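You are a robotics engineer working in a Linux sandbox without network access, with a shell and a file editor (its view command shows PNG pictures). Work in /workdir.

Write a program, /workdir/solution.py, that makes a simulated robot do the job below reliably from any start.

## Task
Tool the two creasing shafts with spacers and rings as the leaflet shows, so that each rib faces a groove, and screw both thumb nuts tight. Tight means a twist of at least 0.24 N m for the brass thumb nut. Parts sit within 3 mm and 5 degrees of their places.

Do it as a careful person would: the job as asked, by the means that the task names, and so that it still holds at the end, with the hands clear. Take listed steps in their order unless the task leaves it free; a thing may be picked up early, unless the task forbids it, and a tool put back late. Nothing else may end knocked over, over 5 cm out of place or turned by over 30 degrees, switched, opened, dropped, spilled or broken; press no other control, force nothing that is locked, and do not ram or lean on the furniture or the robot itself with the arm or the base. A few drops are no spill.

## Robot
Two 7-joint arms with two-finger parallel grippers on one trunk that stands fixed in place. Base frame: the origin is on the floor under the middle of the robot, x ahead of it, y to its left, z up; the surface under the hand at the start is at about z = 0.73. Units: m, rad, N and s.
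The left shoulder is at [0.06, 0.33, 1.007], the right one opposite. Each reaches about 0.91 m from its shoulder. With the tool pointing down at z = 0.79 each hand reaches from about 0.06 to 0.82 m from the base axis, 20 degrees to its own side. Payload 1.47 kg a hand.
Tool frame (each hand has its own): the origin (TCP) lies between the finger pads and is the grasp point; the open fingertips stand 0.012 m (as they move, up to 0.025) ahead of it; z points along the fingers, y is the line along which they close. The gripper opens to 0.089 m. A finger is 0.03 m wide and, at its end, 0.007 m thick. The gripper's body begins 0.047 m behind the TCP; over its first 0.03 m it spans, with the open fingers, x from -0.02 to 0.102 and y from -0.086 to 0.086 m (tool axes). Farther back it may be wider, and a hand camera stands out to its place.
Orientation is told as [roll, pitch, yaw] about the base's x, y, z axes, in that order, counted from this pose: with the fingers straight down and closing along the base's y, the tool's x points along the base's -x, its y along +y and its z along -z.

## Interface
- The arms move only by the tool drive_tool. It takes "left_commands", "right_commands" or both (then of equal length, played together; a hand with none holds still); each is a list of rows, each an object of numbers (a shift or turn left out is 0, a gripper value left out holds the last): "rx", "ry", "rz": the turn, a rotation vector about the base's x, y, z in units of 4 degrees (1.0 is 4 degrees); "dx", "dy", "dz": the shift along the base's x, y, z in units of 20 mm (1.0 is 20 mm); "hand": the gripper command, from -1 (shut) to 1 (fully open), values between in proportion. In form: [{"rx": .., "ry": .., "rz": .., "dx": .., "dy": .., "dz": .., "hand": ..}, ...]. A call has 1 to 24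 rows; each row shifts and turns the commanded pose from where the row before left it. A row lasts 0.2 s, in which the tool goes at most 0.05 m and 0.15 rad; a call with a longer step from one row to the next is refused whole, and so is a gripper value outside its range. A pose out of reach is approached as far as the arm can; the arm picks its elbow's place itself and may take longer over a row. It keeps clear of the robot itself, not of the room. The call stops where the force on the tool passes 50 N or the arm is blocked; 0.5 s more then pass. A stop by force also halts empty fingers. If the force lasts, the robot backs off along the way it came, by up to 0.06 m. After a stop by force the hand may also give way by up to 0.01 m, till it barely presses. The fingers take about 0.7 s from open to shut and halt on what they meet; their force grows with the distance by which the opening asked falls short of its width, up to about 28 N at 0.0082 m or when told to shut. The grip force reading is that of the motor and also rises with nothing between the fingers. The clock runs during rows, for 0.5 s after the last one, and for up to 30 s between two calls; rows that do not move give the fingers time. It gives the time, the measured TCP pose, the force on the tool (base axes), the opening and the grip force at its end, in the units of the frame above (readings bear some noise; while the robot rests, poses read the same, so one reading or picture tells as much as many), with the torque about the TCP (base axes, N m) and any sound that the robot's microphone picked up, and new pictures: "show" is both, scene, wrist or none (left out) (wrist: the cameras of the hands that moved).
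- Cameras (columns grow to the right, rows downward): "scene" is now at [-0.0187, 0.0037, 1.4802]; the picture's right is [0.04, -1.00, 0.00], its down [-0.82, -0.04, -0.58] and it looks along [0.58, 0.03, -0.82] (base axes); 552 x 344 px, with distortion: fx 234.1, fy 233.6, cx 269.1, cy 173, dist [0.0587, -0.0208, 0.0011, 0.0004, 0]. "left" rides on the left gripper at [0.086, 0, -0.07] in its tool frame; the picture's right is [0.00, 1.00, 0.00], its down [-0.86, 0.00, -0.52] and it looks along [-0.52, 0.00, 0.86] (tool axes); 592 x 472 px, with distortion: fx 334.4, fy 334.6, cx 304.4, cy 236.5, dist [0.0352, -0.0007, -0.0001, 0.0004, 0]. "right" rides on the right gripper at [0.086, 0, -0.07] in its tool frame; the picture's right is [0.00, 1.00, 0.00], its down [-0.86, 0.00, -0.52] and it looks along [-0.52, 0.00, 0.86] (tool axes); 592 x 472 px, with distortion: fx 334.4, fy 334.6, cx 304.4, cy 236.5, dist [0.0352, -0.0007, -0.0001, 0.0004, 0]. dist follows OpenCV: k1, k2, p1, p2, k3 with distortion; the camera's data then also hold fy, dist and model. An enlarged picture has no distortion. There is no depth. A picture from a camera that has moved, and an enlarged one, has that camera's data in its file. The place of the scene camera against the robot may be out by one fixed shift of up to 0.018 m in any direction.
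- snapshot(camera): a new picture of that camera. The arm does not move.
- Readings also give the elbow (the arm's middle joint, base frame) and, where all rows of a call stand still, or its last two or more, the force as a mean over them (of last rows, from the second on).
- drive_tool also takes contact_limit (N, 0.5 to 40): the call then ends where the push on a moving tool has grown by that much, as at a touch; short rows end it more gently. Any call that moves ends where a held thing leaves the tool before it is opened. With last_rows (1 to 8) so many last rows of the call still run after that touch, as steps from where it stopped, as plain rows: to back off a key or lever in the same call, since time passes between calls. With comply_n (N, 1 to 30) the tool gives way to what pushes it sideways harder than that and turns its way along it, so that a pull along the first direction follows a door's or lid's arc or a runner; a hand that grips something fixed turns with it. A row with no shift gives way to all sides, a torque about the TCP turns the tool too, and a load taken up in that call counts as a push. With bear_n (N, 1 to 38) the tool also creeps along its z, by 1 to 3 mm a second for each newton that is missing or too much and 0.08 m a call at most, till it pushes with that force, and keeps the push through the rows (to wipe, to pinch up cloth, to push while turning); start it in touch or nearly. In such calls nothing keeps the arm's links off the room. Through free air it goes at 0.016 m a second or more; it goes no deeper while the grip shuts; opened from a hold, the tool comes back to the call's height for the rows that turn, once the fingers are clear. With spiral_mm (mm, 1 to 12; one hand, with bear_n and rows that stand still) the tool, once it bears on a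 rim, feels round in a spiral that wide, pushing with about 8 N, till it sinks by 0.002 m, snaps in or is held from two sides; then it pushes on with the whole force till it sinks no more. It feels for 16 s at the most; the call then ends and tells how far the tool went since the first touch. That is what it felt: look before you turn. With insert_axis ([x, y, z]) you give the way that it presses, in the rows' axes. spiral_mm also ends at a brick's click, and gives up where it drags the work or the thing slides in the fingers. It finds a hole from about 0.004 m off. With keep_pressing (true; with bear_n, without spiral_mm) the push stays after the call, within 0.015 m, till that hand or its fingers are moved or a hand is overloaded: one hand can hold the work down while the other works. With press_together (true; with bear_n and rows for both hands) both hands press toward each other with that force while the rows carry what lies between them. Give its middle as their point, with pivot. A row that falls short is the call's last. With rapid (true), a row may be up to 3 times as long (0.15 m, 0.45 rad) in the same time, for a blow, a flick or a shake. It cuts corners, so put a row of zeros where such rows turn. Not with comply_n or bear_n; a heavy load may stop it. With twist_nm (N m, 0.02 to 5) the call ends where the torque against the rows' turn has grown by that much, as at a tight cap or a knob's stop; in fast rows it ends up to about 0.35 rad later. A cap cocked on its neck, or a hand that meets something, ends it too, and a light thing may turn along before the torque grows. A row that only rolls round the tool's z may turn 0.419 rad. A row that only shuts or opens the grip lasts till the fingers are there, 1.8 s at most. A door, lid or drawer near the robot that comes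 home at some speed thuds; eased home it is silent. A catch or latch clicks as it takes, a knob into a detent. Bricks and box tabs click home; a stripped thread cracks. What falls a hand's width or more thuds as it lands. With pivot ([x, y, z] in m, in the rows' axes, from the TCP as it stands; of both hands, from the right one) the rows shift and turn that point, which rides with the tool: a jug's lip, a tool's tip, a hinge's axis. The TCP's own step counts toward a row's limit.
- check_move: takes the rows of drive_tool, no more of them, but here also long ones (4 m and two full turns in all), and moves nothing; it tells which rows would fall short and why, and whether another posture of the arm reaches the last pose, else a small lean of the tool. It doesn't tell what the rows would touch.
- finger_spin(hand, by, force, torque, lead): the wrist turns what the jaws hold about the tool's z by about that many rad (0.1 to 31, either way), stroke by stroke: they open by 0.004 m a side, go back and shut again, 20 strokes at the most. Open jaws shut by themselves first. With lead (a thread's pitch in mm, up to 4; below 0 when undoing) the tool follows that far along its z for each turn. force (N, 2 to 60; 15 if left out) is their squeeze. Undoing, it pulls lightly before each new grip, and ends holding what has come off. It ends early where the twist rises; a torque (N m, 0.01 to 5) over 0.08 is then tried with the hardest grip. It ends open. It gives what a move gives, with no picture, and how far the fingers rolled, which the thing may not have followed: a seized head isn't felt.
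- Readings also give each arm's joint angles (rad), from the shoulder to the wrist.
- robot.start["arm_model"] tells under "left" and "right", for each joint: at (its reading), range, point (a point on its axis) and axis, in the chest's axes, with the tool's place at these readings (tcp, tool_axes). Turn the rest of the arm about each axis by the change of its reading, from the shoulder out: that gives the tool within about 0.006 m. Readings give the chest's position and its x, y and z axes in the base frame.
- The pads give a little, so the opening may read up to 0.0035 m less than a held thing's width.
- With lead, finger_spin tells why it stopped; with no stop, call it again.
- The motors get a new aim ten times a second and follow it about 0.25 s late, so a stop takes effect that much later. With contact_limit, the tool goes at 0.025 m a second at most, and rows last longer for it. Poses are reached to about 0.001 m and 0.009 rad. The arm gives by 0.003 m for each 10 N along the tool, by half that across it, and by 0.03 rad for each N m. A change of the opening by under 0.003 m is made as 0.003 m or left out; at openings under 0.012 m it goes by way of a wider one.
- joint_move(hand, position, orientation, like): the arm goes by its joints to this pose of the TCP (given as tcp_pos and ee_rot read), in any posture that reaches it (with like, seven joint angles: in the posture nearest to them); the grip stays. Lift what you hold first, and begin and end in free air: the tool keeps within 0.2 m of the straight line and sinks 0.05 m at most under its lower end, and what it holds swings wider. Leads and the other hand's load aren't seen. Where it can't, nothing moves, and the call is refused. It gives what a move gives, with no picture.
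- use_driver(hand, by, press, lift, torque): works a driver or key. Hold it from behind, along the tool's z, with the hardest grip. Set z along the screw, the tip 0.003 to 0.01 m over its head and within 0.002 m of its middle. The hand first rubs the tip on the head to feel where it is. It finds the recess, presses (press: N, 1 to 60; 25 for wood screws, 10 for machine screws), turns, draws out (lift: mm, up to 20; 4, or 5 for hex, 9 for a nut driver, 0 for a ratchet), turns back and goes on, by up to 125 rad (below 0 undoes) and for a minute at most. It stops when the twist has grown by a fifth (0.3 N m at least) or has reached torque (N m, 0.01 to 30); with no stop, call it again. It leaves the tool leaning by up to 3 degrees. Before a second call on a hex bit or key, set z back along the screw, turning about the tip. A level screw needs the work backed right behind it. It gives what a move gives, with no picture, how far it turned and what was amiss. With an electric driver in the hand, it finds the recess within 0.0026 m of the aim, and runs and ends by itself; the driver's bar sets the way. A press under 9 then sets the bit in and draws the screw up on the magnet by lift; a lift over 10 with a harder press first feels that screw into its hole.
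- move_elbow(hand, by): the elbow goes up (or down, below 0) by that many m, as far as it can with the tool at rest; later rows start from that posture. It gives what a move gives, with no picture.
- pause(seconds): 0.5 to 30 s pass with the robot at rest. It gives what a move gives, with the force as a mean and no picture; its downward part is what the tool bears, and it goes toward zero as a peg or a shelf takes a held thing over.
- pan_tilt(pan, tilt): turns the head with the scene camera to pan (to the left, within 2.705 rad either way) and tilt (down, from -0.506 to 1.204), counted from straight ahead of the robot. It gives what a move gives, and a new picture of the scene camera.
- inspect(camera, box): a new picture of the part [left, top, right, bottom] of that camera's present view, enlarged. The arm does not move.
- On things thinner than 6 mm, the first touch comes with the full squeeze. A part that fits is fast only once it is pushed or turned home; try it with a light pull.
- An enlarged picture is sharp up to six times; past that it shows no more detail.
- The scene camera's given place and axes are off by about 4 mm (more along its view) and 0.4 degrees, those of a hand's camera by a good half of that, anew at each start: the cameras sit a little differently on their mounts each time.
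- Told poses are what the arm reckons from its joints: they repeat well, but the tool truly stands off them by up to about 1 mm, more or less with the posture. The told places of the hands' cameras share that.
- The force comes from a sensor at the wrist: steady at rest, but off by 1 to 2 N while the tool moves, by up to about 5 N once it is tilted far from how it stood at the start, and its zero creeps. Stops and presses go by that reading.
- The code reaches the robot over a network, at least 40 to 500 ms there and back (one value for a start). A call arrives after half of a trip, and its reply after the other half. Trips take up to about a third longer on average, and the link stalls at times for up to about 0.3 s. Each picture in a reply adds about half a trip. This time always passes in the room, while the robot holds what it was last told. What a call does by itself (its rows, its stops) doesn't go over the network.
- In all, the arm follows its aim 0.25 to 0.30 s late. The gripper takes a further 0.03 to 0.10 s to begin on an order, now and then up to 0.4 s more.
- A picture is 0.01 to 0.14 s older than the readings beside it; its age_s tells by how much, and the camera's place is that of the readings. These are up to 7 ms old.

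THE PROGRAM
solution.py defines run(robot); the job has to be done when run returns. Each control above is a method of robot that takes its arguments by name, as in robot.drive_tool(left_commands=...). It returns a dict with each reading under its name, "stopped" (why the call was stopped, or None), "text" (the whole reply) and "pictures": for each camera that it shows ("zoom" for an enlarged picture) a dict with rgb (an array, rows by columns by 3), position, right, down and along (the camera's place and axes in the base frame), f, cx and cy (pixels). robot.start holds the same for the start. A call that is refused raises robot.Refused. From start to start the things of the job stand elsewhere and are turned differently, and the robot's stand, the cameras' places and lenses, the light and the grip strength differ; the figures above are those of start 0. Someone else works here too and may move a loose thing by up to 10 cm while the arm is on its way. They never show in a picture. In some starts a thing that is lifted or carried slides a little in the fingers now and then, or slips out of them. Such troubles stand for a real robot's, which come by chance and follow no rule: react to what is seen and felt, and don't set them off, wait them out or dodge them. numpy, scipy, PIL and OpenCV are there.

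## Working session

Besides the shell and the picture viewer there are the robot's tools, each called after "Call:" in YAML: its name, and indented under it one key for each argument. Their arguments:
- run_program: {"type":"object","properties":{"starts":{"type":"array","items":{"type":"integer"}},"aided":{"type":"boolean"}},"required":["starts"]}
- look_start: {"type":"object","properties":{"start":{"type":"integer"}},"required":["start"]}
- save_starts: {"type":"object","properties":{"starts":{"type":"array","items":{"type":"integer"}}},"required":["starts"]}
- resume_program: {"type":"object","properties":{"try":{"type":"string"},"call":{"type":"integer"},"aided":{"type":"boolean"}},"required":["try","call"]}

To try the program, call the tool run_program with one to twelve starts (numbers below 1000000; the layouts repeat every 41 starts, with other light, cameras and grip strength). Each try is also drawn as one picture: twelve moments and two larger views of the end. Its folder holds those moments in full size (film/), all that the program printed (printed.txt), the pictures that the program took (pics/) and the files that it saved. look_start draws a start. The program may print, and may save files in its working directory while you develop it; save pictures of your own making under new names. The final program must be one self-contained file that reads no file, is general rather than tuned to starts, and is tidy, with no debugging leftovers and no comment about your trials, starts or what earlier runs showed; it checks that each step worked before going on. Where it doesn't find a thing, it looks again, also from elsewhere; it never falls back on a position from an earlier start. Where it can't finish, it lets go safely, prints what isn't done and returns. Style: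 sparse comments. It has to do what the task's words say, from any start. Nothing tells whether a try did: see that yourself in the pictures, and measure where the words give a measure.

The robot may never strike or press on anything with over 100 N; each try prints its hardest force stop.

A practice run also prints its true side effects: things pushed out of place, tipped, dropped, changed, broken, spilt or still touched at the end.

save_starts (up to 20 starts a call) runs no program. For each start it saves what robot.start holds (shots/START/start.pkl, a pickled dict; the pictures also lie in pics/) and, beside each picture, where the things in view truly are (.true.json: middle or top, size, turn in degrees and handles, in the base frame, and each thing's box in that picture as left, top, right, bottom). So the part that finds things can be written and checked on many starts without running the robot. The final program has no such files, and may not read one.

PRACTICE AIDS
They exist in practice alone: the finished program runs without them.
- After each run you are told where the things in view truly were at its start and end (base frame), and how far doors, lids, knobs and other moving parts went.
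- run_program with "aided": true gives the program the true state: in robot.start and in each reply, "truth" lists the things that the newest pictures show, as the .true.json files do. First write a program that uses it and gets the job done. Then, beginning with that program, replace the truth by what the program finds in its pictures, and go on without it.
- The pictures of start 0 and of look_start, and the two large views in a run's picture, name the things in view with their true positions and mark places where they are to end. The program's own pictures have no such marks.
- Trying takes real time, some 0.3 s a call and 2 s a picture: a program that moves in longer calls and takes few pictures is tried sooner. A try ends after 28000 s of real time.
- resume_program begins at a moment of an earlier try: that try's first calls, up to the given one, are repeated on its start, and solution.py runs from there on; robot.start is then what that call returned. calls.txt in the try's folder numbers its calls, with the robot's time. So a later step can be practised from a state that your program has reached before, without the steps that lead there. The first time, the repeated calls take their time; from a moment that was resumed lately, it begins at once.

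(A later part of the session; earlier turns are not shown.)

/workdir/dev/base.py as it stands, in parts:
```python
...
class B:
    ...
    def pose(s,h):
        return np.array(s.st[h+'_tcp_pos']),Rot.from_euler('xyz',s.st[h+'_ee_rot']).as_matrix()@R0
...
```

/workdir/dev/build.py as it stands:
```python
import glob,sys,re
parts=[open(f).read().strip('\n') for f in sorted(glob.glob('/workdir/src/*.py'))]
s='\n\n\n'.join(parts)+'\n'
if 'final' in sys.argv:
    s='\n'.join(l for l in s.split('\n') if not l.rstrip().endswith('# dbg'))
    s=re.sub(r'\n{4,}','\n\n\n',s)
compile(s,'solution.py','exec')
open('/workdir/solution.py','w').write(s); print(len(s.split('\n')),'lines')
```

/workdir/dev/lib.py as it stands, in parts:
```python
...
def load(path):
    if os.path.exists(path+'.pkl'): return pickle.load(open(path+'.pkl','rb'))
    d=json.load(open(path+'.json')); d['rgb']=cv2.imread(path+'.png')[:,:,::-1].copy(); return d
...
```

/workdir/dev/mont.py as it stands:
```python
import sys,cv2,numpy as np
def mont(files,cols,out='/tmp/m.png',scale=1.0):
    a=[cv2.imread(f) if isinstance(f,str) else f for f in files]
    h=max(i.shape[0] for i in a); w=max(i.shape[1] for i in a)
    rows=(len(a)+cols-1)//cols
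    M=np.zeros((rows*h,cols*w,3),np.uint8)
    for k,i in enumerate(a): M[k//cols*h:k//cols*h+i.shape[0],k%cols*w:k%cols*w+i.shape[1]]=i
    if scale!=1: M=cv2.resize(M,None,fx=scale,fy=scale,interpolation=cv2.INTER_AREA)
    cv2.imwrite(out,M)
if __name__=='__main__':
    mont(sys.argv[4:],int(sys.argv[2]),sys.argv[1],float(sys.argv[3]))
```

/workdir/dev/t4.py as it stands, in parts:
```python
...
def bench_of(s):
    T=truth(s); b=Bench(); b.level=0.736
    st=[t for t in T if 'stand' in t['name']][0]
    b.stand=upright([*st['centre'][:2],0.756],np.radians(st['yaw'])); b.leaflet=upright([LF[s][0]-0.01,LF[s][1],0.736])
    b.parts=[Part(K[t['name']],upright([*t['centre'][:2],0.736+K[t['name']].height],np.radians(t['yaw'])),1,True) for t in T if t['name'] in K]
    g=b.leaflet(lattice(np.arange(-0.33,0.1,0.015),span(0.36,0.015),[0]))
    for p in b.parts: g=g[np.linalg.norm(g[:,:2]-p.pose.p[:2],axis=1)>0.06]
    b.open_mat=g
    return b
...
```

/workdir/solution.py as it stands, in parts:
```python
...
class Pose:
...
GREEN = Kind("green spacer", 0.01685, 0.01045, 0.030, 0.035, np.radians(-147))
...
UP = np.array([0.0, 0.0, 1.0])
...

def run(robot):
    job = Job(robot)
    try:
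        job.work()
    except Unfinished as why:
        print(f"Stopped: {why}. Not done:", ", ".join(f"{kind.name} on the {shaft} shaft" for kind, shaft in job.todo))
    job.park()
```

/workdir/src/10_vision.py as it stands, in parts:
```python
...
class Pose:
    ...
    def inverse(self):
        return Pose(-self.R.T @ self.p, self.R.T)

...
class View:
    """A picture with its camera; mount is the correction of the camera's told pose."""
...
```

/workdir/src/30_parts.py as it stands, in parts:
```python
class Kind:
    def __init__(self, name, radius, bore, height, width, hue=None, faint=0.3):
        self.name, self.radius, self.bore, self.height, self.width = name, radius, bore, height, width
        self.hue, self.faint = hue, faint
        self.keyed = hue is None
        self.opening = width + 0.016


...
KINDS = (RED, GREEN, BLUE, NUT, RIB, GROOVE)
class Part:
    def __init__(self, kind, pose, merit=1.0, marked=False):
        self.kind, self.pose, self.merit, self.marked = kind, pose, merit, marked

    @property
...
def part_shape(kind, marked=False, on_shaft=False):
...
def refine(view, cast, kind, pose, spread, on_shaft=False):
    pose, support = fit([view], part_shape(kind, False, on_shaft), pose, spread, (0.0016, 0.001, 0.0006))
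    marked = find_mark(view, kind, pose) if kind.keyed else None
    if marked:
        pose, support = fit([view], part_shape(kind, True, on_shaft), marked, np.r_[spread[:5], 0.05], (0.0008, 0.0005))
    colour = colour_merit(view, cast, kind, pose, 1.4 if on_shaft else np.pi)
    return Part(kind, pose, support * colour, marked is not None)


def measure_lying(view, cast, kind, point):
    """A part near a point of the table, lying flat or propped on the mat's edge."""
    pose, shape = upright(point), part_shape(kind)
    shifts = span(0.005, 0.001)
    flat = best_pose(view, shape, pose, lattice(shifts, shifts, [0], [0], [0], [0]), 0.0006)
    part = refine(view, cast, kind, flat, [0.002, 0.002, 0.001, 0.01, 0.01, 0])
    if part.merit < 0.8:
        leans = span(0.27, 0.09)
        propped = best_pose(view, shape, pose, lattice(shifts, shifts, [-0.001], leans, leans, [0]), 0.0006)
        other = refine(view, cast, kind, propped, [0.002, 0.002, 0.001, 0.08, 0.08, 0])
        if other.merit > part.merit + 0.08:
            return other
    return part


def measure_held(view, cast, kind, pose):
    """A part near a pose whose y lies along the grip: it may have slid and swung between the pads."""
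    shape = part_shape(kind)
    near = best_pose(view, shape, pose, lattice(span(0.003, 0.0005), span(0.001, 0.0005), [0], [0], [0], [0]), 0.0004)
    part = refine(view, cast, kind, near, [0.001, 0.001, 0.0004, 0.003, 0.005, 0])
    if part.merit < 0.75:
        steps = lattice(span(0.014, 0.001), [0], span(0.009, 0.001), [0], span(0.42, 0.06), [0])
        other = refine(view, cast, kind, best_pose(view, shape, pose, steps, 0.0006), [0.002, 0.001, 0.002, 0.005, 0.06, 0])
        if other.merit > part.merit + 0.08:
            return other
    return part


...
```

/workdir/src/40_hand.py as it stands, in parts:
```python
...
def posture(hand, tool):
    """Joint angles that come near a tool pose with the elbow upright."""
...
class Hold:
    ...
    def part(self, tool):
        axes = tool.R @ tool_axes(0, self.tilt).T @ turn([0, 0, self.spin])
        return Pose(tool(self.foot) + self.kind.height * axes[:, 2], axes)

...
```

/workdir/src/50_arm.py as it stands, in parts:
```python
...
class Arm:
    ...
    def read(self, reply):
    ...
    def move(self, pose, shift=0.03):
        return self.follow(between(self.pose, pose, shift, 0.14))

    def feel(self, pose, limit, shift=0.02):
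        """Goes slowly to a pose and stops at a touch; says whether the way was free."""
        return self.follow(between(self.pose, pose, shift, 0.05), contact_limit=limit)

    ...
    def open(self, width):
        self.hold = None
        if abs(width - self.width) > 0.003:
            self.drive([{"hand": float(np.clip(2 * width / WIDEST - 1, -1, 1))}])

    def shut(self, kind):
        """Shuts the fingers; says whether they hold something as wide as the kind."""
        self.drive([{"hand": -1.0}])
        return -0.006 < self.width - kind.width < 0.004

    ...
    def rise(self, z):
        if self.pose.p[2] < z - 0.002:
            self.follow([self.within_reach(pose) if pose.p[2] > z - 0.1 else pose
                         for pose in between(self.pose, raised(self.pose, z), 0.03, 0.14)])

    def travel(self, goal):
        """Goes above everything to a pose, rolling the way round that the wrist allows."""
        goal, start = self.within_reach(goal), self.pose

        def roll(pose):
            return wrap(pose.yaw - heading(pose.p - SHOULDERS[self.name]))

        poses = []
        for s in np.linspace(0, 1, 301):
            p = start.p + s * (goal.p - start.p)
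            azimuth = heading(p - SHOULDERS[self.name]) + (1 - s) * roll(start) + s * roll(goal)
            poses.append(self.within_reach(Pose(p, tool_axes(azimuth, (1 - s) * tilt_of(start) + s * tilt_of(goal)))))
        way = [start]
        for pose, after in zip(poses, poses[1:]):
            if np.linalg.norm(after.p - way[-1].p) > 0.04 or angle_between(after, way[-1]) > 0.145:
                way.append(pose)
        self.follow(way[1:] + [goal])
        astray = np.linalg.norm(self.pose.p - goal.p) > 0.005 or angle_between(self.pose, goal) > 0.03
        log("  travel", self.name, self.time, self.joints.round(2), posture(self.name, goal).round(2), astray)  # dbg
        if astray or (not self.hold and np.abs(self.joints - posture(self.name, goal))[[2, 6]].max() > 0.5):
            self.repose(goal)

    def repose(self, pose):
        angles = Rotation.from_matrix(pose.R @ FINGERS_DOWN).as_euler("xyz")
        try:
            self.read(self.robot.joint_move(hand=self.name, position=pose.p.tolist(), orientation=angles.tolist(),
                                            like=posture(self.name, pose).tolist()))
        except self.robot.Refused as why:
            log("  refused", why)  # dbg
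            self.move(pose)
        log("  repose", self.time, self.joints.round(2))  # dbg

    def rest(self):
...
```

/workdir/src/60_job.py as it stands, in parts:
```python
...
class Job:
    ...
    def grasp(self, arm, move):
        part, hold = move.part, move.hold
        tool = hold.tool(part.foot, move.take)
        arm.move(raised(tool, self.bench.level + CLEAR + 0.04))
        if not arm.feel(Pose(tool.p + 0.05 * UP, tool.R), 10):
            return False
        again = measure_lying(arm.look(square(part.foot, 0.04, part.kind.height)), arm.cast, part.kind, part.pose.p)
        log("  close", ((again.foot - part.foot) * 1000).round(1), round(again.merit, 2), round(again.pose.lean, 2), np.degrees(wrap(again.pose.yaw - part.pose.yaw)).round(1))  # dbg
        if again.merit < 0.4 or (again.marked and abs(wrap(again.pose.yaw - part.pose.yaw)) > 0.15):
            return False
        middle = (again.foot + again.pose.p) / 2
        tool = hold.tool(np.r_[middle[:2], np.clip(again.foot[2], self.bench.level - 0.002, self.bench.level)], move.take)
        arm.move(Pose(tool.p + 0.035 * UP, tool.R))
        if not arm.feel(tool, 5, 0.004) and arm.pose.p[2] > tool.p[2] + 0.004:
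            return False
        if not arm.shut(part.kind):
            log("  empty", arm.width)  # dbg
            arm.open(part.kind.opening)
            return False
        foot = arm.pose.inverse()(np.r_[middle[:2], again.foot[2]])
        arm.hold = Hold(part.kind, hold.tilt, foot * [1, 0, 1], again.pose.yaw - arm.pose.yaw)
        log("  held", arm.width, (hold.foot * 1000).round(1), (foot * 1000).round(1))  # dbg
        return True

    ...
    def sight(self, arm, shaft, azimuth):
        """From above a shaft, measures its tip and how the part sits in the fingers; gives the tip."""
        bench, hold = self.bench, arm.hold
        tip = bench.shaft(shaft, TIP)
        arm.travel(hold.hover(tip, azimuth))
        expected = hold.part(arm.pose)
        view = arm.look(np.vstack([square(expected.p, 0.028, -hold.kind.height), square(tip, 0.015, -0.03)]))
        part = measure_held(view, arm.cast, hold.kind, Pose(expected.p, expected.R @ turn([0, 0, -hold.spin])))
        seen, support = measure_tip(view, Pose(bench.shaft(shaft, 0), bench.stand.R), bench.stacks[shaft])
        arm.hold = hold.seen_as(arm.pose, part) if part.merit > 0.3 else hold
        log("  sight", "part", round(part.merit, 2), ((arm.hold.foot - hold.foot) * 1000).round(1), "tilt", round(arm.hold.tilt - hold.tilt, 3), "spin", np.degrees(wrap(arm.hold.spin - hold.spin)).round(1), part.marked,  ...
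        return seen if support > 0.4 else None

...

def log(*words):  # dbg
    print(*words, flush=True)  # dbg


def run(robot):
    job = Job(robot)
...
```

```bash
cd /workdir; grep -v "travel\|repose" runs/012_start0/printed.txt | head -32 | cut -c1-420; echo; grep -v "travel\|repose\|seen" runs/012_start20/printed.txt | head -70 | cut -c1-330; ls runs/012_start20/pics | head -20; ls runs/012_start20/pics | wc -l
```

```text
stand [0.5209 0.1076 0.7531] 9.6 0.9 leaflet [0.684 0.059 0.735]
calibrated left [ 0.2 -0.4 -0.3 -2.7 -0.1 -0.2] [0.51   0.1118 0.755 ] 9.46 0.89
survey [('blu', 0.392, 0.237, 0.99), ('thu', 0.516, 0.31, 0.99), ('gre', 0.612, 0.326, 0.98), ('red', 0.499, -0.006, 0.98), ('red', 0.452, 0.297, 0.98), ('gre', 0.352, -0.277, 0.98), ('blu', 0.519, -0.313, 0.98), ('red', 0.633, -0.11, 0.97), ('red', 0.624, 0.388, 0.97), ('thu', 0.425, -0.323, 0.97), ('rib', 0.545, 0.224, 0.97), ('gro', 0.357, -0.141, 0.94), ('rib', 0.413, 0.411, 0.93), ('rib', 0.326, 0.355, 0.92), ('
  seen []
  stop left [0.3505 0.007  0.7606] [0.1 0.1 0. ] [-0.01  0.02  0.  ] 0.0 ['stopped in row 12 (left hand): the force on the tool changed by as much as was asked; the commanded pose now l']
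touch [0.351 0.007 0.735] True 0.7363471772623765
plan red spacer rib left [ 0.499 -0.006  0.734] tilt 0.0 az 0.0 0.0 spot None cost 0.0
  seen [('red', 0.4981, -0.0062, 0.7352, 0.97, 0.0, '')]
plan red spacer rib left [ 0.498 -0.006  0.735] tilt 0.0 az 0.0 0.0 spot None cost 0.0
  close [0.8 0.4 1.5] 0.99 0.01 0.0
  held 0.0349 [-0.   0.  26.3] [ 0.3  0.3 25.7]
  sight part 0.99 [-0.1  0.3 -0.2] tilt 0.006 spin 0.0 False tip 0.87 [-0.  -0.7  0. ]
  thread [0.2 0.5 0.3] depth 65.2 [0.  0.2 0.1] [-0.01 -0.01  0.01]
  seated red spacer 1.0 [-0.2 -0.2  0.1]  91.8
plan red spacer groove left [0.452 0.297 0.734] tilt 0.0 az 0.0 0.0 spot None cost 0.0
  seen [('red', 0.4509, 0.2974, 0.7351, 0.99, 0.0, ''), ('blu', 0.3893, 0.2369, 0.7348, 0.98, 0.01, ''), ('thu', 0.5132, 0.3117, 0.7303, 0.5, 0.08, '')]
plan red spacer groove left [0.451 0.297 0.735] tilt 0.0 az 0.0 0.0 spot None cost 0.0
  close [0.8 0.2 1.7] 0.99 0.01 0.0
  held 0.0323 [-0.   0.  26.3] [-0.3 -0.2 26.7]
  sight part 0.94 [-0.3 -0.1  0.3] tilt 0.0 spin 0.0 False tip 0.86 [-0.   0.4  0. ]
  thread [ 0.   0.2 -0.4] depth 67.4 [ 0.1  0.4 -0.2] [-0.05  0.02  0.01]
  seated red spacer 1.0 [-0.4  0.1  0.7]  128.2
plan groove ring groove left [ 0.357 -0.141  0.735] tilt 0.0 az 0.0 1.85 spot None cost 0.0
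  seen [('gro', 0.357, -0.1422, 0.7372, 0.9, 0.02, -96)]
plan groove ring groove left [ 0.357 -0.142  0.737] tilt 0.0 az 0.0 1.85 spot None cost 0.0
  close [-0.1  0.6 -0.7] 0.34 0.01 0.2
  seen [('gro', 0.357, -0.1421, 0.7373, 0.88, 0.02, -96)]
plan groove ring groove left [ 0.357 -0.142  0.737] tilt 0.0 az 0.0 1.84 spot None cost 0.0
  close [ 0.2  0.4 -0.6] 0.34 0.01 0.1
  seen [('gro', 0.3574, -0.1421, 0.7375, 0.9, 0.02, -96)]
plan groove ring groove left [ 0.357 -0.142  0.737] tilt 0.0 az 0.0 1.85 spot None cost 0.0
  close [-0.5  0.4 -1.1] 0.34 0.0 0.2

stand [0.6931 0.0414 0.7658] -89.9 0.79 leaflet [0.879 0.047 0.735]
calibrated left [-1.4 -1.8  4.7 -3.1 -0.3 -0.4] [0.6922 0.0501 0.755 ] -90.1 0.82
survey [('red', 0.614, -0.287, 0.98), ('gre', 0.617, 0.269, 0.97), ('blu', 0.519, 0.304, 0.97), ('red', 0.8, -0.048, 0.97), ('gro', 0.607, 0.098, 0.97), ('blu', 0.678, -0.292, 0.96), ('red', 0.775, 0.415, 0.96), ('red', 0.831, 0.34, 0.96), ('gre', 0.552, -0.236, 0.95), ('rib', 0.516, 0.397, 0.94), ('gro', 0.86, -0.238, 0.93), ('
  stop left [0.5426 0.0016 0.7592] [-0.1  0.3  0.3] [-0.03  0.    0.  ] 0.0 ['stopped in row 13 (left hand): the force on the tool changed by as much as was asked; the commanded pose now l']
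touch [0.542 0.002 0.735] True 0.7349471772623765
plan red spacer rib left [0.775 0.415 0.734] tilt 0.12 az 0.0 0.0 spot None cost 0.7
plan red spacer rib left [0.773 0.415 0.733] tilt 0.12 az 0.0 0.0 spot None cost 0.7
  close [ 0.2 -0.2  1.6] 1.0 0.01 -0.0
  held 0.0348 [-2.8  0.  27.9] [-2.7  0.5 27.8]
  sight part 1.0 [ 0.5 -0.1  0.4] tilt 0.009 spin 0.0 False tip 0.79 [-0.1  0.2  0. ]
  thread [-0.3 -0.2 -0.7] depth 69.4 [ 0.2  0.1 -0.5] [-0.01  0.03  0.01]
  seated red spacer 0.99 [0.2 0.1 0.2]  89.0
plan red spacer groove right [ 0.614 -0.287  0.734] tilt 0.12 az 0.52 0.52 spot None cost 1.5
calibrated right [-0.4 -1.3  4.8 -0.6  2.8  1.9] [0.6924 0.0499 0.7549] -90.11 0.88
plan red spacer groove right [ 0.613 -0.286  0.733] tilt 0.12 az 0.52 0.52 spot None cost 0.8
  close [0.5 0.5 1.5] 1.0 0.01 0.0
  held 0.034 [-2.8  0.  27.9] [-2.5  0.5 27.5]
  sight part 1.0 [ 0.1 -0.8  0.6] tilt 0.001 spin 0.0 False tip 0.9 [0.2 0.6 0. ]
  thread [-0.5  0.3 -1.4] depth 70.1 [ 0.   0.  -0.2] [0.01 0.01 0.01]
  seated red spacer 0.97 [1.3 0.3 0.4]  147.6
plan groove ring groove right [ 0.691 -0.129  0.734] tilt 0.12 az 2.09 0.43 spot None cost 0.9
plan groove ring groove right [ 0.689 -0.128  0.735] tilt 0.12 az 2.09 0.46 spot None cost 0.7
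  close [-0.4  0.2 -0.7] 0.71 0.0 0.3
  held 0.0444 [-2.8  0.  26.5] [-3.7 -0.6 27. ]
  sight part 0.33 [ 0.2 -0.3 -0.8] tilt 0.007 spin 4.4 True tip 0.87 [0.1 0.2 0. ]
  thread [ 0.1 -0.4 -0.6] depth 67.4 [ 0.1  0.  -1.3] [0.01 0.02 0.01]
  seated groove ring 1.0 [-0.3  0.  -0.4]  182.1
plan rib ring rib left [0.577 0.171 0.733] tilt 0.0 az 4.54 4.72 spot None cost 0.8
plan rib ring rib left [0.576 0.172 0.734] tilt 0.0 az 4.54 4.7 spot None cost 0.0
  close [-0.4 -0.6  1.3] 0.99 0.01 -1.7
  held 0.0479 [-0.   0.  24.9] [-0.   0.1 24.6]
  sight part 0.9 [ 0.3 -0.4  0.2] tilt 0.019 spin -0.1 True tip 0.8 [-0.1  0.4  0. ]
  thread [-0.1  0.1  0.6] depth 64.2 [-3.2  0.5 -0.8] [-0.01  0.05 -0.02]
  seated rib ring 0.99 [-0.3  0.7  0.5] -2.0 221.7
plan green spacer rib left [0.616 0.271 0.733] tilt 0.0 az 4.71 5.06 spot None cost 0.0
plan green spacer rib left [0.615 0.27  0.734] tilt 0.0 az 4.71 5.06 spot None cost 0.0
  close [-0.3 -1.1  1.1] 1.0 0.01 -0.0
  held 0.0343 [-0.   0.  40.3] [-0.1 -0.1 40.8]
  sight part 1.0 [0.6 0.  0.2] tilt 0.01 spin 0.0 False tip 0.83 [-0.4  0.   0. ]
  thread [ 0.1 -0.2 -0.6] depth 81.6 [-0.1  0.1 -0.3] [-0.01 -0.02  0.  ]
  seated green spacer 0.99 [-0.5  1.1 -0.5]  254.3
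plan green spacer groove left [ 0.552 -0.235  0.734] tilt 0.27 az 5.06 5.06 spot None cost 1.6
plan green spacer groove left [ 0.552 -0.234  0.734] tilt 0.27 az 5.06 5.06 spot None cost 1.6
  close [-0.1 -0.2  0.9] 0.98 0.0 0.0
  held 0.0337 [-10.4   0.   42.4] [-10.6   0.5  41. ]
  stop left [ 0.5517 -0.2327  0.9439] [-0.2  0.1 -0.6] [-0.03 -0.02  0.02] 0.0 ['heard: thud', 'stopped in row 7 (left hand): the held thing left the tool; the commanded pose is now the measured one']
LOST
survey [('gre', 0.552, -0.236, 0.98), ('red', 0.8, -0.048, 0.97), ('blu', 0.678, -0.292, 0.97), ('red', 0.831, 0.34, 0.96), ('rib', 0.516, 0.397, 0.95), ('blu', 0.519, 0.304, 0.95), ('gro', 0.607, 0.098, 0.94), ('gro', 0.86, -0.238, 0.92), ('rib', 0.696, 0.3, 0.9), ('thu', 0.665, 0.4, 0.85), ('thu', 0.752, -0.333, 0.83)]
plan green spacer groove right [ 0.552 -0.236  0.734] tilt 0.12 az 0.52 0.52 spot None cost 1.7
plan green spacer groove right [ 0.552 -0.235  0.734] tilt 0.12 az 0.52 0.52 spot None cost 0.9
  close [0.2 0.2 1.3] 0.99 0.0 0.0
  held 0.0325 [-4.5  0.  41.8] [-5.  -0.2 41.9]
  stop right [ 0.5513 -0.2352  0.9365] [-0.4 -0.1 -0.2] [ 0.02 -0.06  0.  ] 0.0 ['stopped in row 6 (right hand): the held thing left the tool; the commanded pose is now the measured one']
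LOST
survey [('blu', 0.519, 0.304, 0.98), ('red', 0.8, -0.048, 0.97), ('blu', 0.678, -0.292, 0.96), ('red', 0.831, 0.34, 0.96), ('gro', 0.607, 0.098, 0.95), ('gro', 0.86, -0.238, 0.94), ('rib', 0.515, 0.397, 0.92), ('rib', 0.696, 0.3, 0.92), ('thu', 0.665, 0.4, 0.85), ('thu', 0.752, -0.333, 0.84)]
survey [('red', 0.8, -0.048, 0.97), ('blu', 0.519, 0.304, 0.97), ('rib', 0.516, 0.397, 0.97), ('red', 0.831, 0.34, 0.97), ('blu', 0.678, -0.292, 0.96), ('gro', 0.607, 0.098, 0.94), ('gro', 0.86, -0.238, 0.94), ('rib', 0.696, 0.3, 0.89), ('thu', 0.665, 0.4, 0.85), ('thu', 0.752, -0.333, 0.85)]
plan green spacer groove right [ 0.554 -0.209  0.735] tilt 0.12 az 0.17 0.35 spot None cost 0.9
survey [('blu', 0.519, 0.304, 0.98), ('red', 0.831, 0.34, 0.97), ('red', 0.8, -0.048, 0.97), ('blu', 0.678, -0.292, 0.96), ('gro', 0.607, 0.098, 0.95), ('rib', 0.515, 0.397, 0.94), ('gro', 0.86, -0.238, 0.92), ('rib', 0.696, 0.3, 0.92), ('thu', 0.665, 0.4, 0.85), ('thu', 0.751, -0.333, 0.84)]
plan green spacer groove right [ 0.554 -0.203  0.735] tilt 0.12 az 0.35 0.35 spot None cost 0.9
survey [('blu', 0.519, 0.304, 0.98), ('red', 0.831, 0.34, 0.97), ('red', 0.8, -0.048, 0.97), ('blu', 0.678, -0.292, 0.96), ('gro', 0.607, 0.098, 0.95), ('rib', 0.516, 0.397, 0.94), ('gro', 0.86, -0.238, 0.93), ('rib', 0.696, 0.3, 0.91), ('thu', 0.665, 0.4, 0.84), ('thu', 0.751, -0.333, 0.84)]
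Stopped: no green spacer was found. Not done: green spacer on the groove shaft, groove ring on the groove shaft, rib ring on the rib shaft, blue spacer on the rib shaft, blue spacer on the groove shaft, groove ring on the groove shaft, rib ring on the rib shaft, red spacer on the rib shaft, red spacer on the groove shaft, thumb 
000_left.json
000_left.png
000_right.json
000_right.png
000_scene.json
000_scene.png
004_scene.json
004_scene.png
005_zoom.json
005_zoom.png
008_left.json
008_left.png
010_left.json
010_left.png
013_left.json
013_left.png
015_left.json
015_left.png
019_scene.json
019_scene.png
194
```

```bash
cd /workdir; grep -n "" runs/012_start20/calls.txt | sed -n '128,165p' | cut -c1-200; ls runs/012_start20/pics/*.png | sed -n '38,70p' | xargs -n1 basename | tr '\n' ' '; echo; ls runs/012_start0/pics/*.png | sed -n '18,32p' | xargs -n1 basename | tr '\n' ' '
```

```text
128:128 218.4 s drive_tool
129:129 219.4 s drive_tool
130:130 220.6 s drive_tool
131:131 221.7 s drive_tool
132:132 221.7 s inspect
133:133 222.8 s drive_tool
134:134 224.0 s drive_tool
135:135 226.6 s drive_tool
136:136 226.7 s inspect
137:137 229.0 s drive_tool
138:138 230.2 s drive_tool
139:139 233.4 s drive_tool
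140:140 233.5 s inspect
141:141 234.5 s drive_tool
142:142 237.0 s drive_tool
143:143 238.2 s drive_tool
144:144 240.3 s drive_tool
145:145 241.8 s drive_tool
146:146 241.9 s inspect
147:147 243.0 s drive_tool
148:148 244.0 s drive_tool
149:149 244.8 s drive_tool
150:150 245.6 s drive_tool
151:151 250.9 s drive_tool
152:152 251.9 s drive_tool
153:153 253.3 s drive_tool
154:154 254.3 s drive_tool
155:155 254.4 s inspect
156:156 255.5 s drive_tool
157:157 256.6 s drive_tool
158:158 259.1 s drive_tool
159:159 259.2 s inspect
160:160 260.2 s drive_tool
161:161 261.5 s drive_tool
162:162 264.7 s drive_tool
163:163 264.9 s inspect
164:164 266.0 s drive_tool
165:165 268.4 s drive_tool
163_zoom.png 168_zoom.png 174_zoom.png 184_zoom.png 189_zoom.png 193_zoom.png 202_scene.png 203_zoom.png 204_zoom.png 205_zoom.png 206_zoom.png 207_zoom.png 208_zoom.png 211_zoom.png 216_zoom.png 223_scene.png 224_zoom.png 225_zoom.png 226_zoom.png 227_zoom.png 228_zoom.png 229_zoom.png 230_scene.png 231_zoom.png 232_zoom.png 233_zoom.png 234_zoom.png 235_zoom.png 236_zoom.png 238_zoom.png 241_zoom.png 243_scene.png 244_zoom.png 
039_zoom.png 045_zoom.png 052_zoom.png 063_zoom.png 068_zoom.png 073_zoom.png 081_zoom.png 092_zoom.png 097_zoom.png 101_zoom.png 104_zoom.png 109_zoom.png 111_zoom.png 116_zoom.png 118_zoom.png 
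```

```bash
cd /workdir; P=runs/012_start20/pics; python3 dev/mont.py /tmp/m.png 4 0.62 $P/{146,168,193,238,241}_zoom.png runs/012_start0/pics/{097,101}_zoom.png $(ls $P/1[01]?_zoom.png $P/09?_zoom.png| sed -n '2,6p');  ls $P/1[01]?_zoom.png $P/09?_zoom.png
```

```text
runs/012_start20/pics/094_zoom.png
runs/012_start20/pics/105_zoom.png
runs/012_start20/pics/110_zoom.png
runs/012_start20/pics/114_zoom.png[ WARN:0@0.008] global loadsave.cpp:275 findDecoder imread_('runs/012_start20/pics/146_zoom.png'): can't open/read file: check file path/integrity
Traceback (most recent call last):
  File "/workdir/dev/mont.py", line 11, in <module>
    mont(sys.argv[4:],int(sys.argv[2]),sys.argv[1],float(sys.argv[3]))
    ~~~~^^^^^^^^^^^^^^^^^^^^^^^^^^^^^^^^^^^^^^^^^^^^^^^^^^^^^^^^^^^^^^
  File "/workdir/dev/mont.py", line 4, in mont
    h=max(i.shape[0] for i in a); w=max(i.shape[1] for i in a)
  File "/workdir/dev/mont.py", line 4, in <genexpr>
    h=max(i.shape[0] for i in a); w=max(i.shape[1] for i in a)
          ^^^^^^^
AttributeError: 'NoneType' object has no attribute 'shape'
```

View /tmp/m.png

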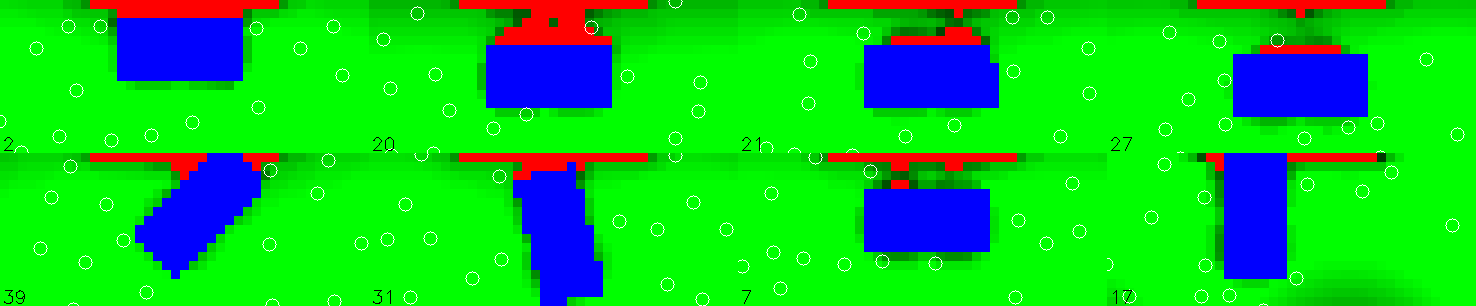

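```bash
cd /workdir; P=runs/012_start20/pics; python3 dev/mont.py /tmp/m.png 4 0.62 $P/{168,193,238,241,094,105,110,114}_zoom.png runs/012_start0/pics/{097,101}_zoom.png $P/{224,228}_zoom.png
```

```text
(no output)
```

View /tmp/m.png

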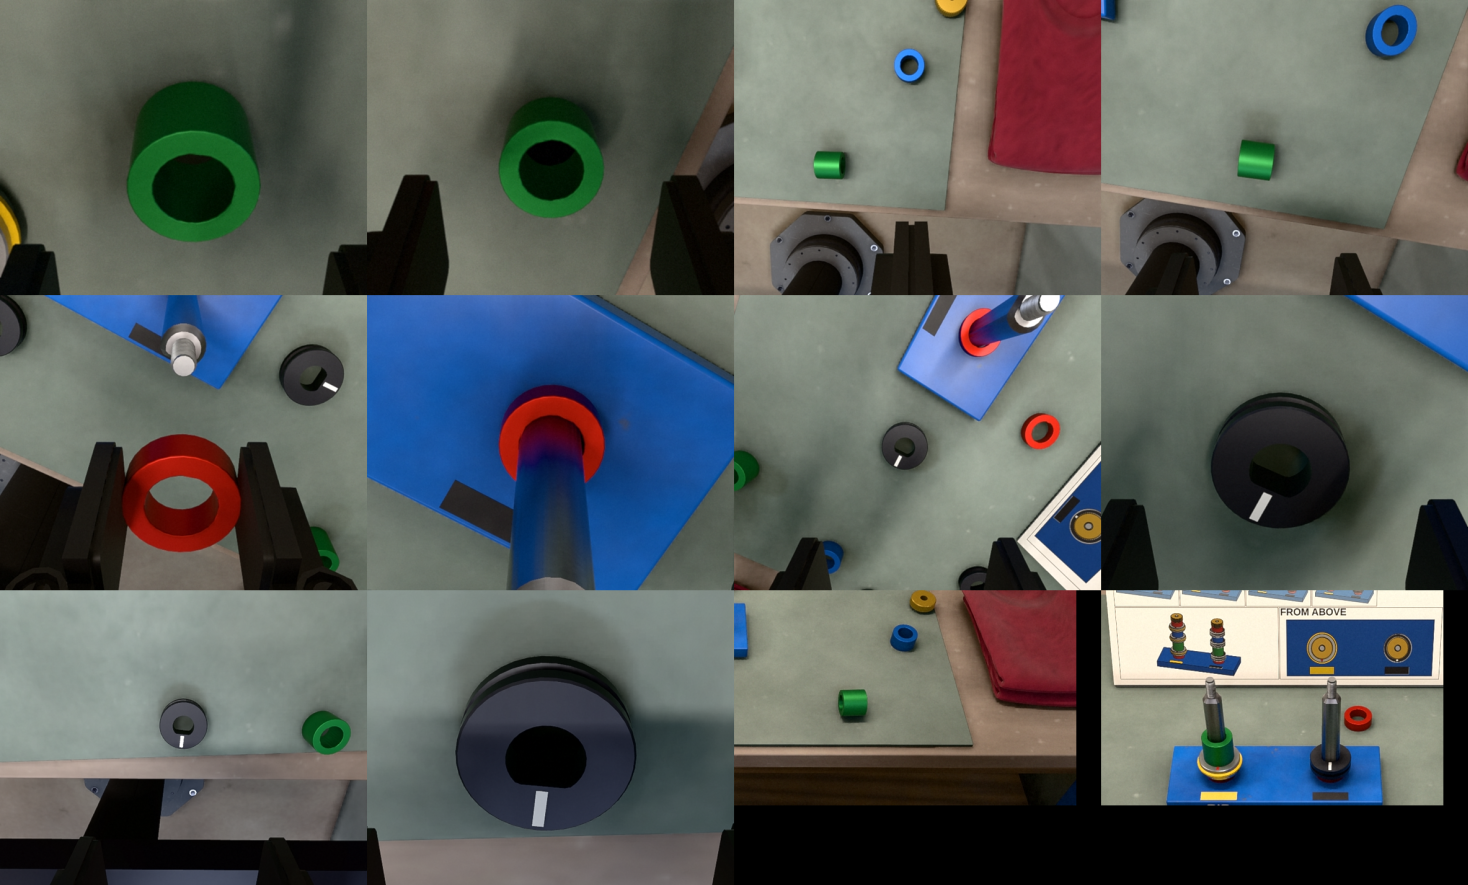

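```bash
cd /workdir; sed -n '164,200p' runs/012_start20/calls.txt | tr '\n' ';'; cat > dev/probe.sh <<'E'
#!/bin/bash
# build src without its run(), append the probe from stdin
python3 /workdir/dev/build.py >/dev/null
python3 - <<'P'
s=open('/workdir/solution.py').read()
open('/workdir/solution.py','w').write(s[:s.index('\ndef run(robot):')]+'\n')
P
cat >> /workdir/solution.py
E
chmod +x dev/probe.sh; python3 - <<'E'
s=open('/workdir/src/50_arm.py').read()
print(len(s.split('\n')))
E
wc -l src/*; dev/probe.sh <<'E'
def arm_of(robot,name):
    a=Arm.__new__(Arm); a.robot,a.name=robot,name; a.hold=a.mount=a.cast=None; a.read(robot.pause(seconds=0.5)); return a
def run(robot):
    a=arm_of(robot,'left')
    print(a.pose.p,a.width)
    top=a.pose
    for k,deeper in enumerate((0.012,0.0,0.0,0.012,0.0)):
        tool=Pose(top.p-(0.05+deeper)*UP,top.R)
        a.feel(tool,5,0.004); a.shut(GREEN); w=a.width
        a.rise(0.957); print(k,deeper,w,a.width,a.pose.p,a.time)
        if a.width<0.02: break
        a.read(robot.pause(seconds=3)); print(a.width)
        a.move(top); a.feel(tool,4,0.004); a.open(0.051); a.move(top)
E
```

```text
164 266.0 s drive_tool;165 268.4 s drive_tool;166 270.0 s drive_tool;167 271.9 s drive_tool;168 272.9 s drive_tool;169 278.1 s drive_tool;170 280.0 s joint_move;171 280.2 s snapshot;172 280.3 s inspect;173 280.6 s inspect;174 281.4 s inspect;175 282.0 s inspect;176 282.5 s inspect;177 282.9 s inspect;178 285.2 s drive_tool;179 289.0 s drive_tool;180 289.1 s inspect;181 290.4 s drive_tool;182 291.8 s drive_tool;183 295.7 s drive_tool;184 295.8 s inspect;185 296.8 s drive_tool;186 299.2 s drive_tool;187 300.4 s drive_tool;188 302.0 s drive_tool;189 302.9 s drive_tool;190 305.9 s drive_tool;191 306.0 s snapshot;192 306.1 s inspect;193 306.7 s inspect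;194 307.6 s inspect;195 308.1 s inspect;196 308.6 s inspect;197 309.0 s inspect;198 309.3 s snapshot;199 309.4 s inspect;200 309.9 s inspect;143
    3 src/00_head.py
  267 src/10_vision.py
   81 src/20_stand.py
  187 src/30_parts.py
  153 src/35_bench.py
  123 src/40_hand.py
   95 src/45_plan.py
  142 src/50_arm.py
  293 src/60_job.py
 1344 total
```

Call:
resume_program:
  try: "runs/012_start20"
  call: 163

```text
start 20: the program ran to its end; ended at 273 s after 4 calls; force stops 0; side effects: none; picture: runs/013_start20/film.png
truly, at the start (base frame, m): creasing shaft stand middle [0.692, 0.05, 0.813], turned -90.0 degrees; red spacer middle [0.773, 0.415, 0.742], turned -179.0 degrees; rib ring middle [0.514, 0.396, 0.743], turned 39.0 degrees; green spacer middle [0.615, 0.268, 0.751], turned 82.0 degrees; rib ring middle [0.694, 0.3, 0.743], turned -124.0 degrees; blue spacer middle [0.518, 0.303, 0.746], turned -174.0 degrees; rib ring middle [0.575, 0.17, 0.743], turned -100.0 degrees; red spacer middle [0.829, 0.34, 0.742], turned -66.0 degrees; red spacer middle [0.798, -0.047, 0.742], turned -83.0 degrees; groove ring middle [0.689, -0.128, 0.743], turned 4.0 degrees; green spacer middle [0.552, -0.235, 0.751], turned -55.0 degrees; groove ring middle [0.605, 0.098, 0.743], turned -100.0 degrees; blue spacer middle [0.677, -0.29, 0.746], turned -90.0 degrees; groove ring middle [0.857, -0.235, 0.743], turned 47.0 degrees; red spacer middle [0.613, -0.286, 0.742], turned -73.0 degrees; brass thumb nut middle [0.664, 0.4, 0.744], turned -67.0 degrees
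truly, at the end (base frame, m): creasing shaft stand middle [0.692, 0.05, 0.813], turned -90.0 degrees; red spacer middle [0.693, 0.112, 0.762], turned -177.0 degrees; rib ring middle [0.514, 0.396, 0.743], turned 39.0 degrees; green spacer middle [0.692, 0.112, 0.797], turned 97.0 degrees; rib ring middle [0.694, 0.3, 0.743], turned -124.0 degrees; blue spacer middle [0.518, 0.303, 0.746], turned -174.0 degrees; rib ring middle [0.692, 0.112, 0.775], turned -91.0 degrees; red spacer middle [0.829, 0.34, 0.742], turned -66.0 degrees; red spacer middle [0.798, -0.047, 0.742], turned -83.0 degrees; groove ring middle [0.692, -0.012, 0.775], turned -93.0 degrees; green spacer middle [0.553, -0.235, 0.751], turned -39.0 degrees; groove ring middle [0.605, 0.098, 0.743], turned -100.0 degrees; blue spacer middle [0.677, -0.29, 0.746], turned -90.0 degrees; groove ring middle [0.857, -0.235, 0.743], turned 47.0 degrees; red spacer middle [0.693, -0.012, 0.762], turned -85.0 degrees; brass thumb nut middle [0.664, 0.4, 0.744], turned -67.0 degrees
[ 0.5519 -0.2323  0.8264] 0.0503
  stop left [ 0.5515 -0.2316  0.9451] [-0.4  0.4  0.1] [-0.06 -0.05  0.01] 0.0 ['heard: thud', 'stopped in row 7 (left hand): the held thing left the tool; the commanded pose is now the measured one']
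0 0.012 0.0337 0.0 [ 0.5515 -0.2316  0.9451] 272.7
```

```bash
cd /workdir; df -h . | tail -1; du -sh runs
python3 - <<'E'
s=open('src/60_job.py').read()
s=s.replace('''def log(*words):  # dbg
    print(*words, flush=True)  # dbg


''','')
s=s.replace("if again.merit < 0.4 or","if again.support < 0.5 or")
s=s.replace("round(again.merit, 2)","round(again.support, 2)").replace('"part", round(part.merit, 2)','"part", round(part.support, 2)').replace("if part.merit > 0.3 else hold","if part.support > 0.45 else hold")
open('src/60_job.py','w').write(s)
s=open('src/30_parts.py').read()
s=s.replace('''    def __init__(self, kind, pose, merit=1.0, marked=False):
        self.kind, self.pose, self.merit, self.marked = kind, pose, merit, marked
''','''    def __init__(self, kind, pose, marked=False, support=1.0, colour=1.0):
        self.kind, self.pose, self.marked = kind, pose, marked
        self.support, self.merit = support, support * colour
''').replace("Part(kind, pose, support * colour, marked is not None)","Part(kind, pose, marked is not None, support, colour)")
s=s.replace("part.merit < 0.8:","part.support < 0.8:").replace("part.merit < 0.75:","part.support < 0.75:").replace("other.merit > part.merit + 0.08","other.support > part.support + 0.08")
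open('src/30_parts.py','w').write(s)
s=open('src/50_arm.py').read()
s=s.replace('''        log("  travel", self.name, self.time, self.joints.round(2), posture(self.name, goal).round(2), astray)  # dbg
''','''        if astray: log("  ASTRAY", self.name, self.time, self.joints.round(2), posture(self.name, goal).round(2), (self.pose.p - goal.p).round(3))  # dbg
''').replace('''        log("  repose", self.time, self.joints.round(2))  # dbg
''','')
open('src/50_arm.py','w').write(s)
s=open('dev/t4.py').read().replace(",1,True)",",True)"); open('dev/t4.py','w').write(s)
E
cat > src/55_debug.py <<'E'
import pickle as _pk
_LOG = open("log.txt", "w") if __name__ != "lib" else None
def log(*words):
    print(*words, file=_LOG, flush=True)
def _plain(a):
    if isinstance(a, View): return ("view", a.told.p, a.c, a.camera.p, a.camera.R)
    if isinstance(a, Pose): return ("pose", a.p, a.R)
    if isinstance(a, Kind): return ("kind", a.name)
    return ("raw", a)
def _dumped(f, name):
    def g(*args):
        with open("dump.pkl", "ab") as o: _pk.dump((name, [_plain(a) for a in args if not callable(a) or isinstance(a, Pose)]), o)
        return f(*args)
    return g
if __name__ != "lib":
    for _n in ("measure_held", "measure_seated", "measure_tip", "measure_lying", "find_parts"):
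        globals()[_n] = _dumped(globals()[_n], _n)
E
python3 - <<'E'
s=open('/workdir/dev/build.py').read()
s=s.replace("glob.glob('/workdir/src/*.py'))]","glob.glob('/workdir/src/*.py')) if not ('final' in sys.argv and 'debug' in f)]")
open('/workdir/dev/build.py','w').write(s)
s=open('/workdir/dev/lib.py').read()
s+='''
def dumps(run,name=None):
    run=run if os.path.exists(run) else '/workdir/runs/'+run
    pics=[(f[:-5],json.load(open(f))) for f in sorted(glob.glob(run+'/pics/*.json')) if not f.endswith('true.json')]
    out=[]
    with open(run+'/dump.pkl','rb') as f:
        while True:
            try: n,args=pickle.load(f)
            except EOFError: break
            if name and n!=name: continue
            out.append((n,args))
    def full(a):
        if a[0]=='view':
            p=min(pics,key=lambda q:np.abs(np.array(q[1]['position'])-a[1]).sum()*1000+abs(q[1]['cx']-a[2][0])+abs(q[1]['cy']-a[2][1]))[0]
            v=View(load(p)); v.camera=Pose(a[3],a[4]); v.file=p; return v
        if a[0]=='pose': return Pose(a[1],a[2])
        if a[0]=='kind': return [k for k in KINDS if k.name==a[1]][0]
        return a[1]
    for n,args in out: yield n,[full(a) for a in args]
def outline_of(view,part,**k):
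    return part.pose(part_shape(part.kind,part.marked,**k)(part.pose.inverse()(view.camera.p))[:,:3])
'''
open('/workdir/dev/lib.py','w').write(s)
E
python3 dev/build.py
```

```text
/dev/vda        252G  1.9G   80G   3% /
344M	runs
1376 lines
```

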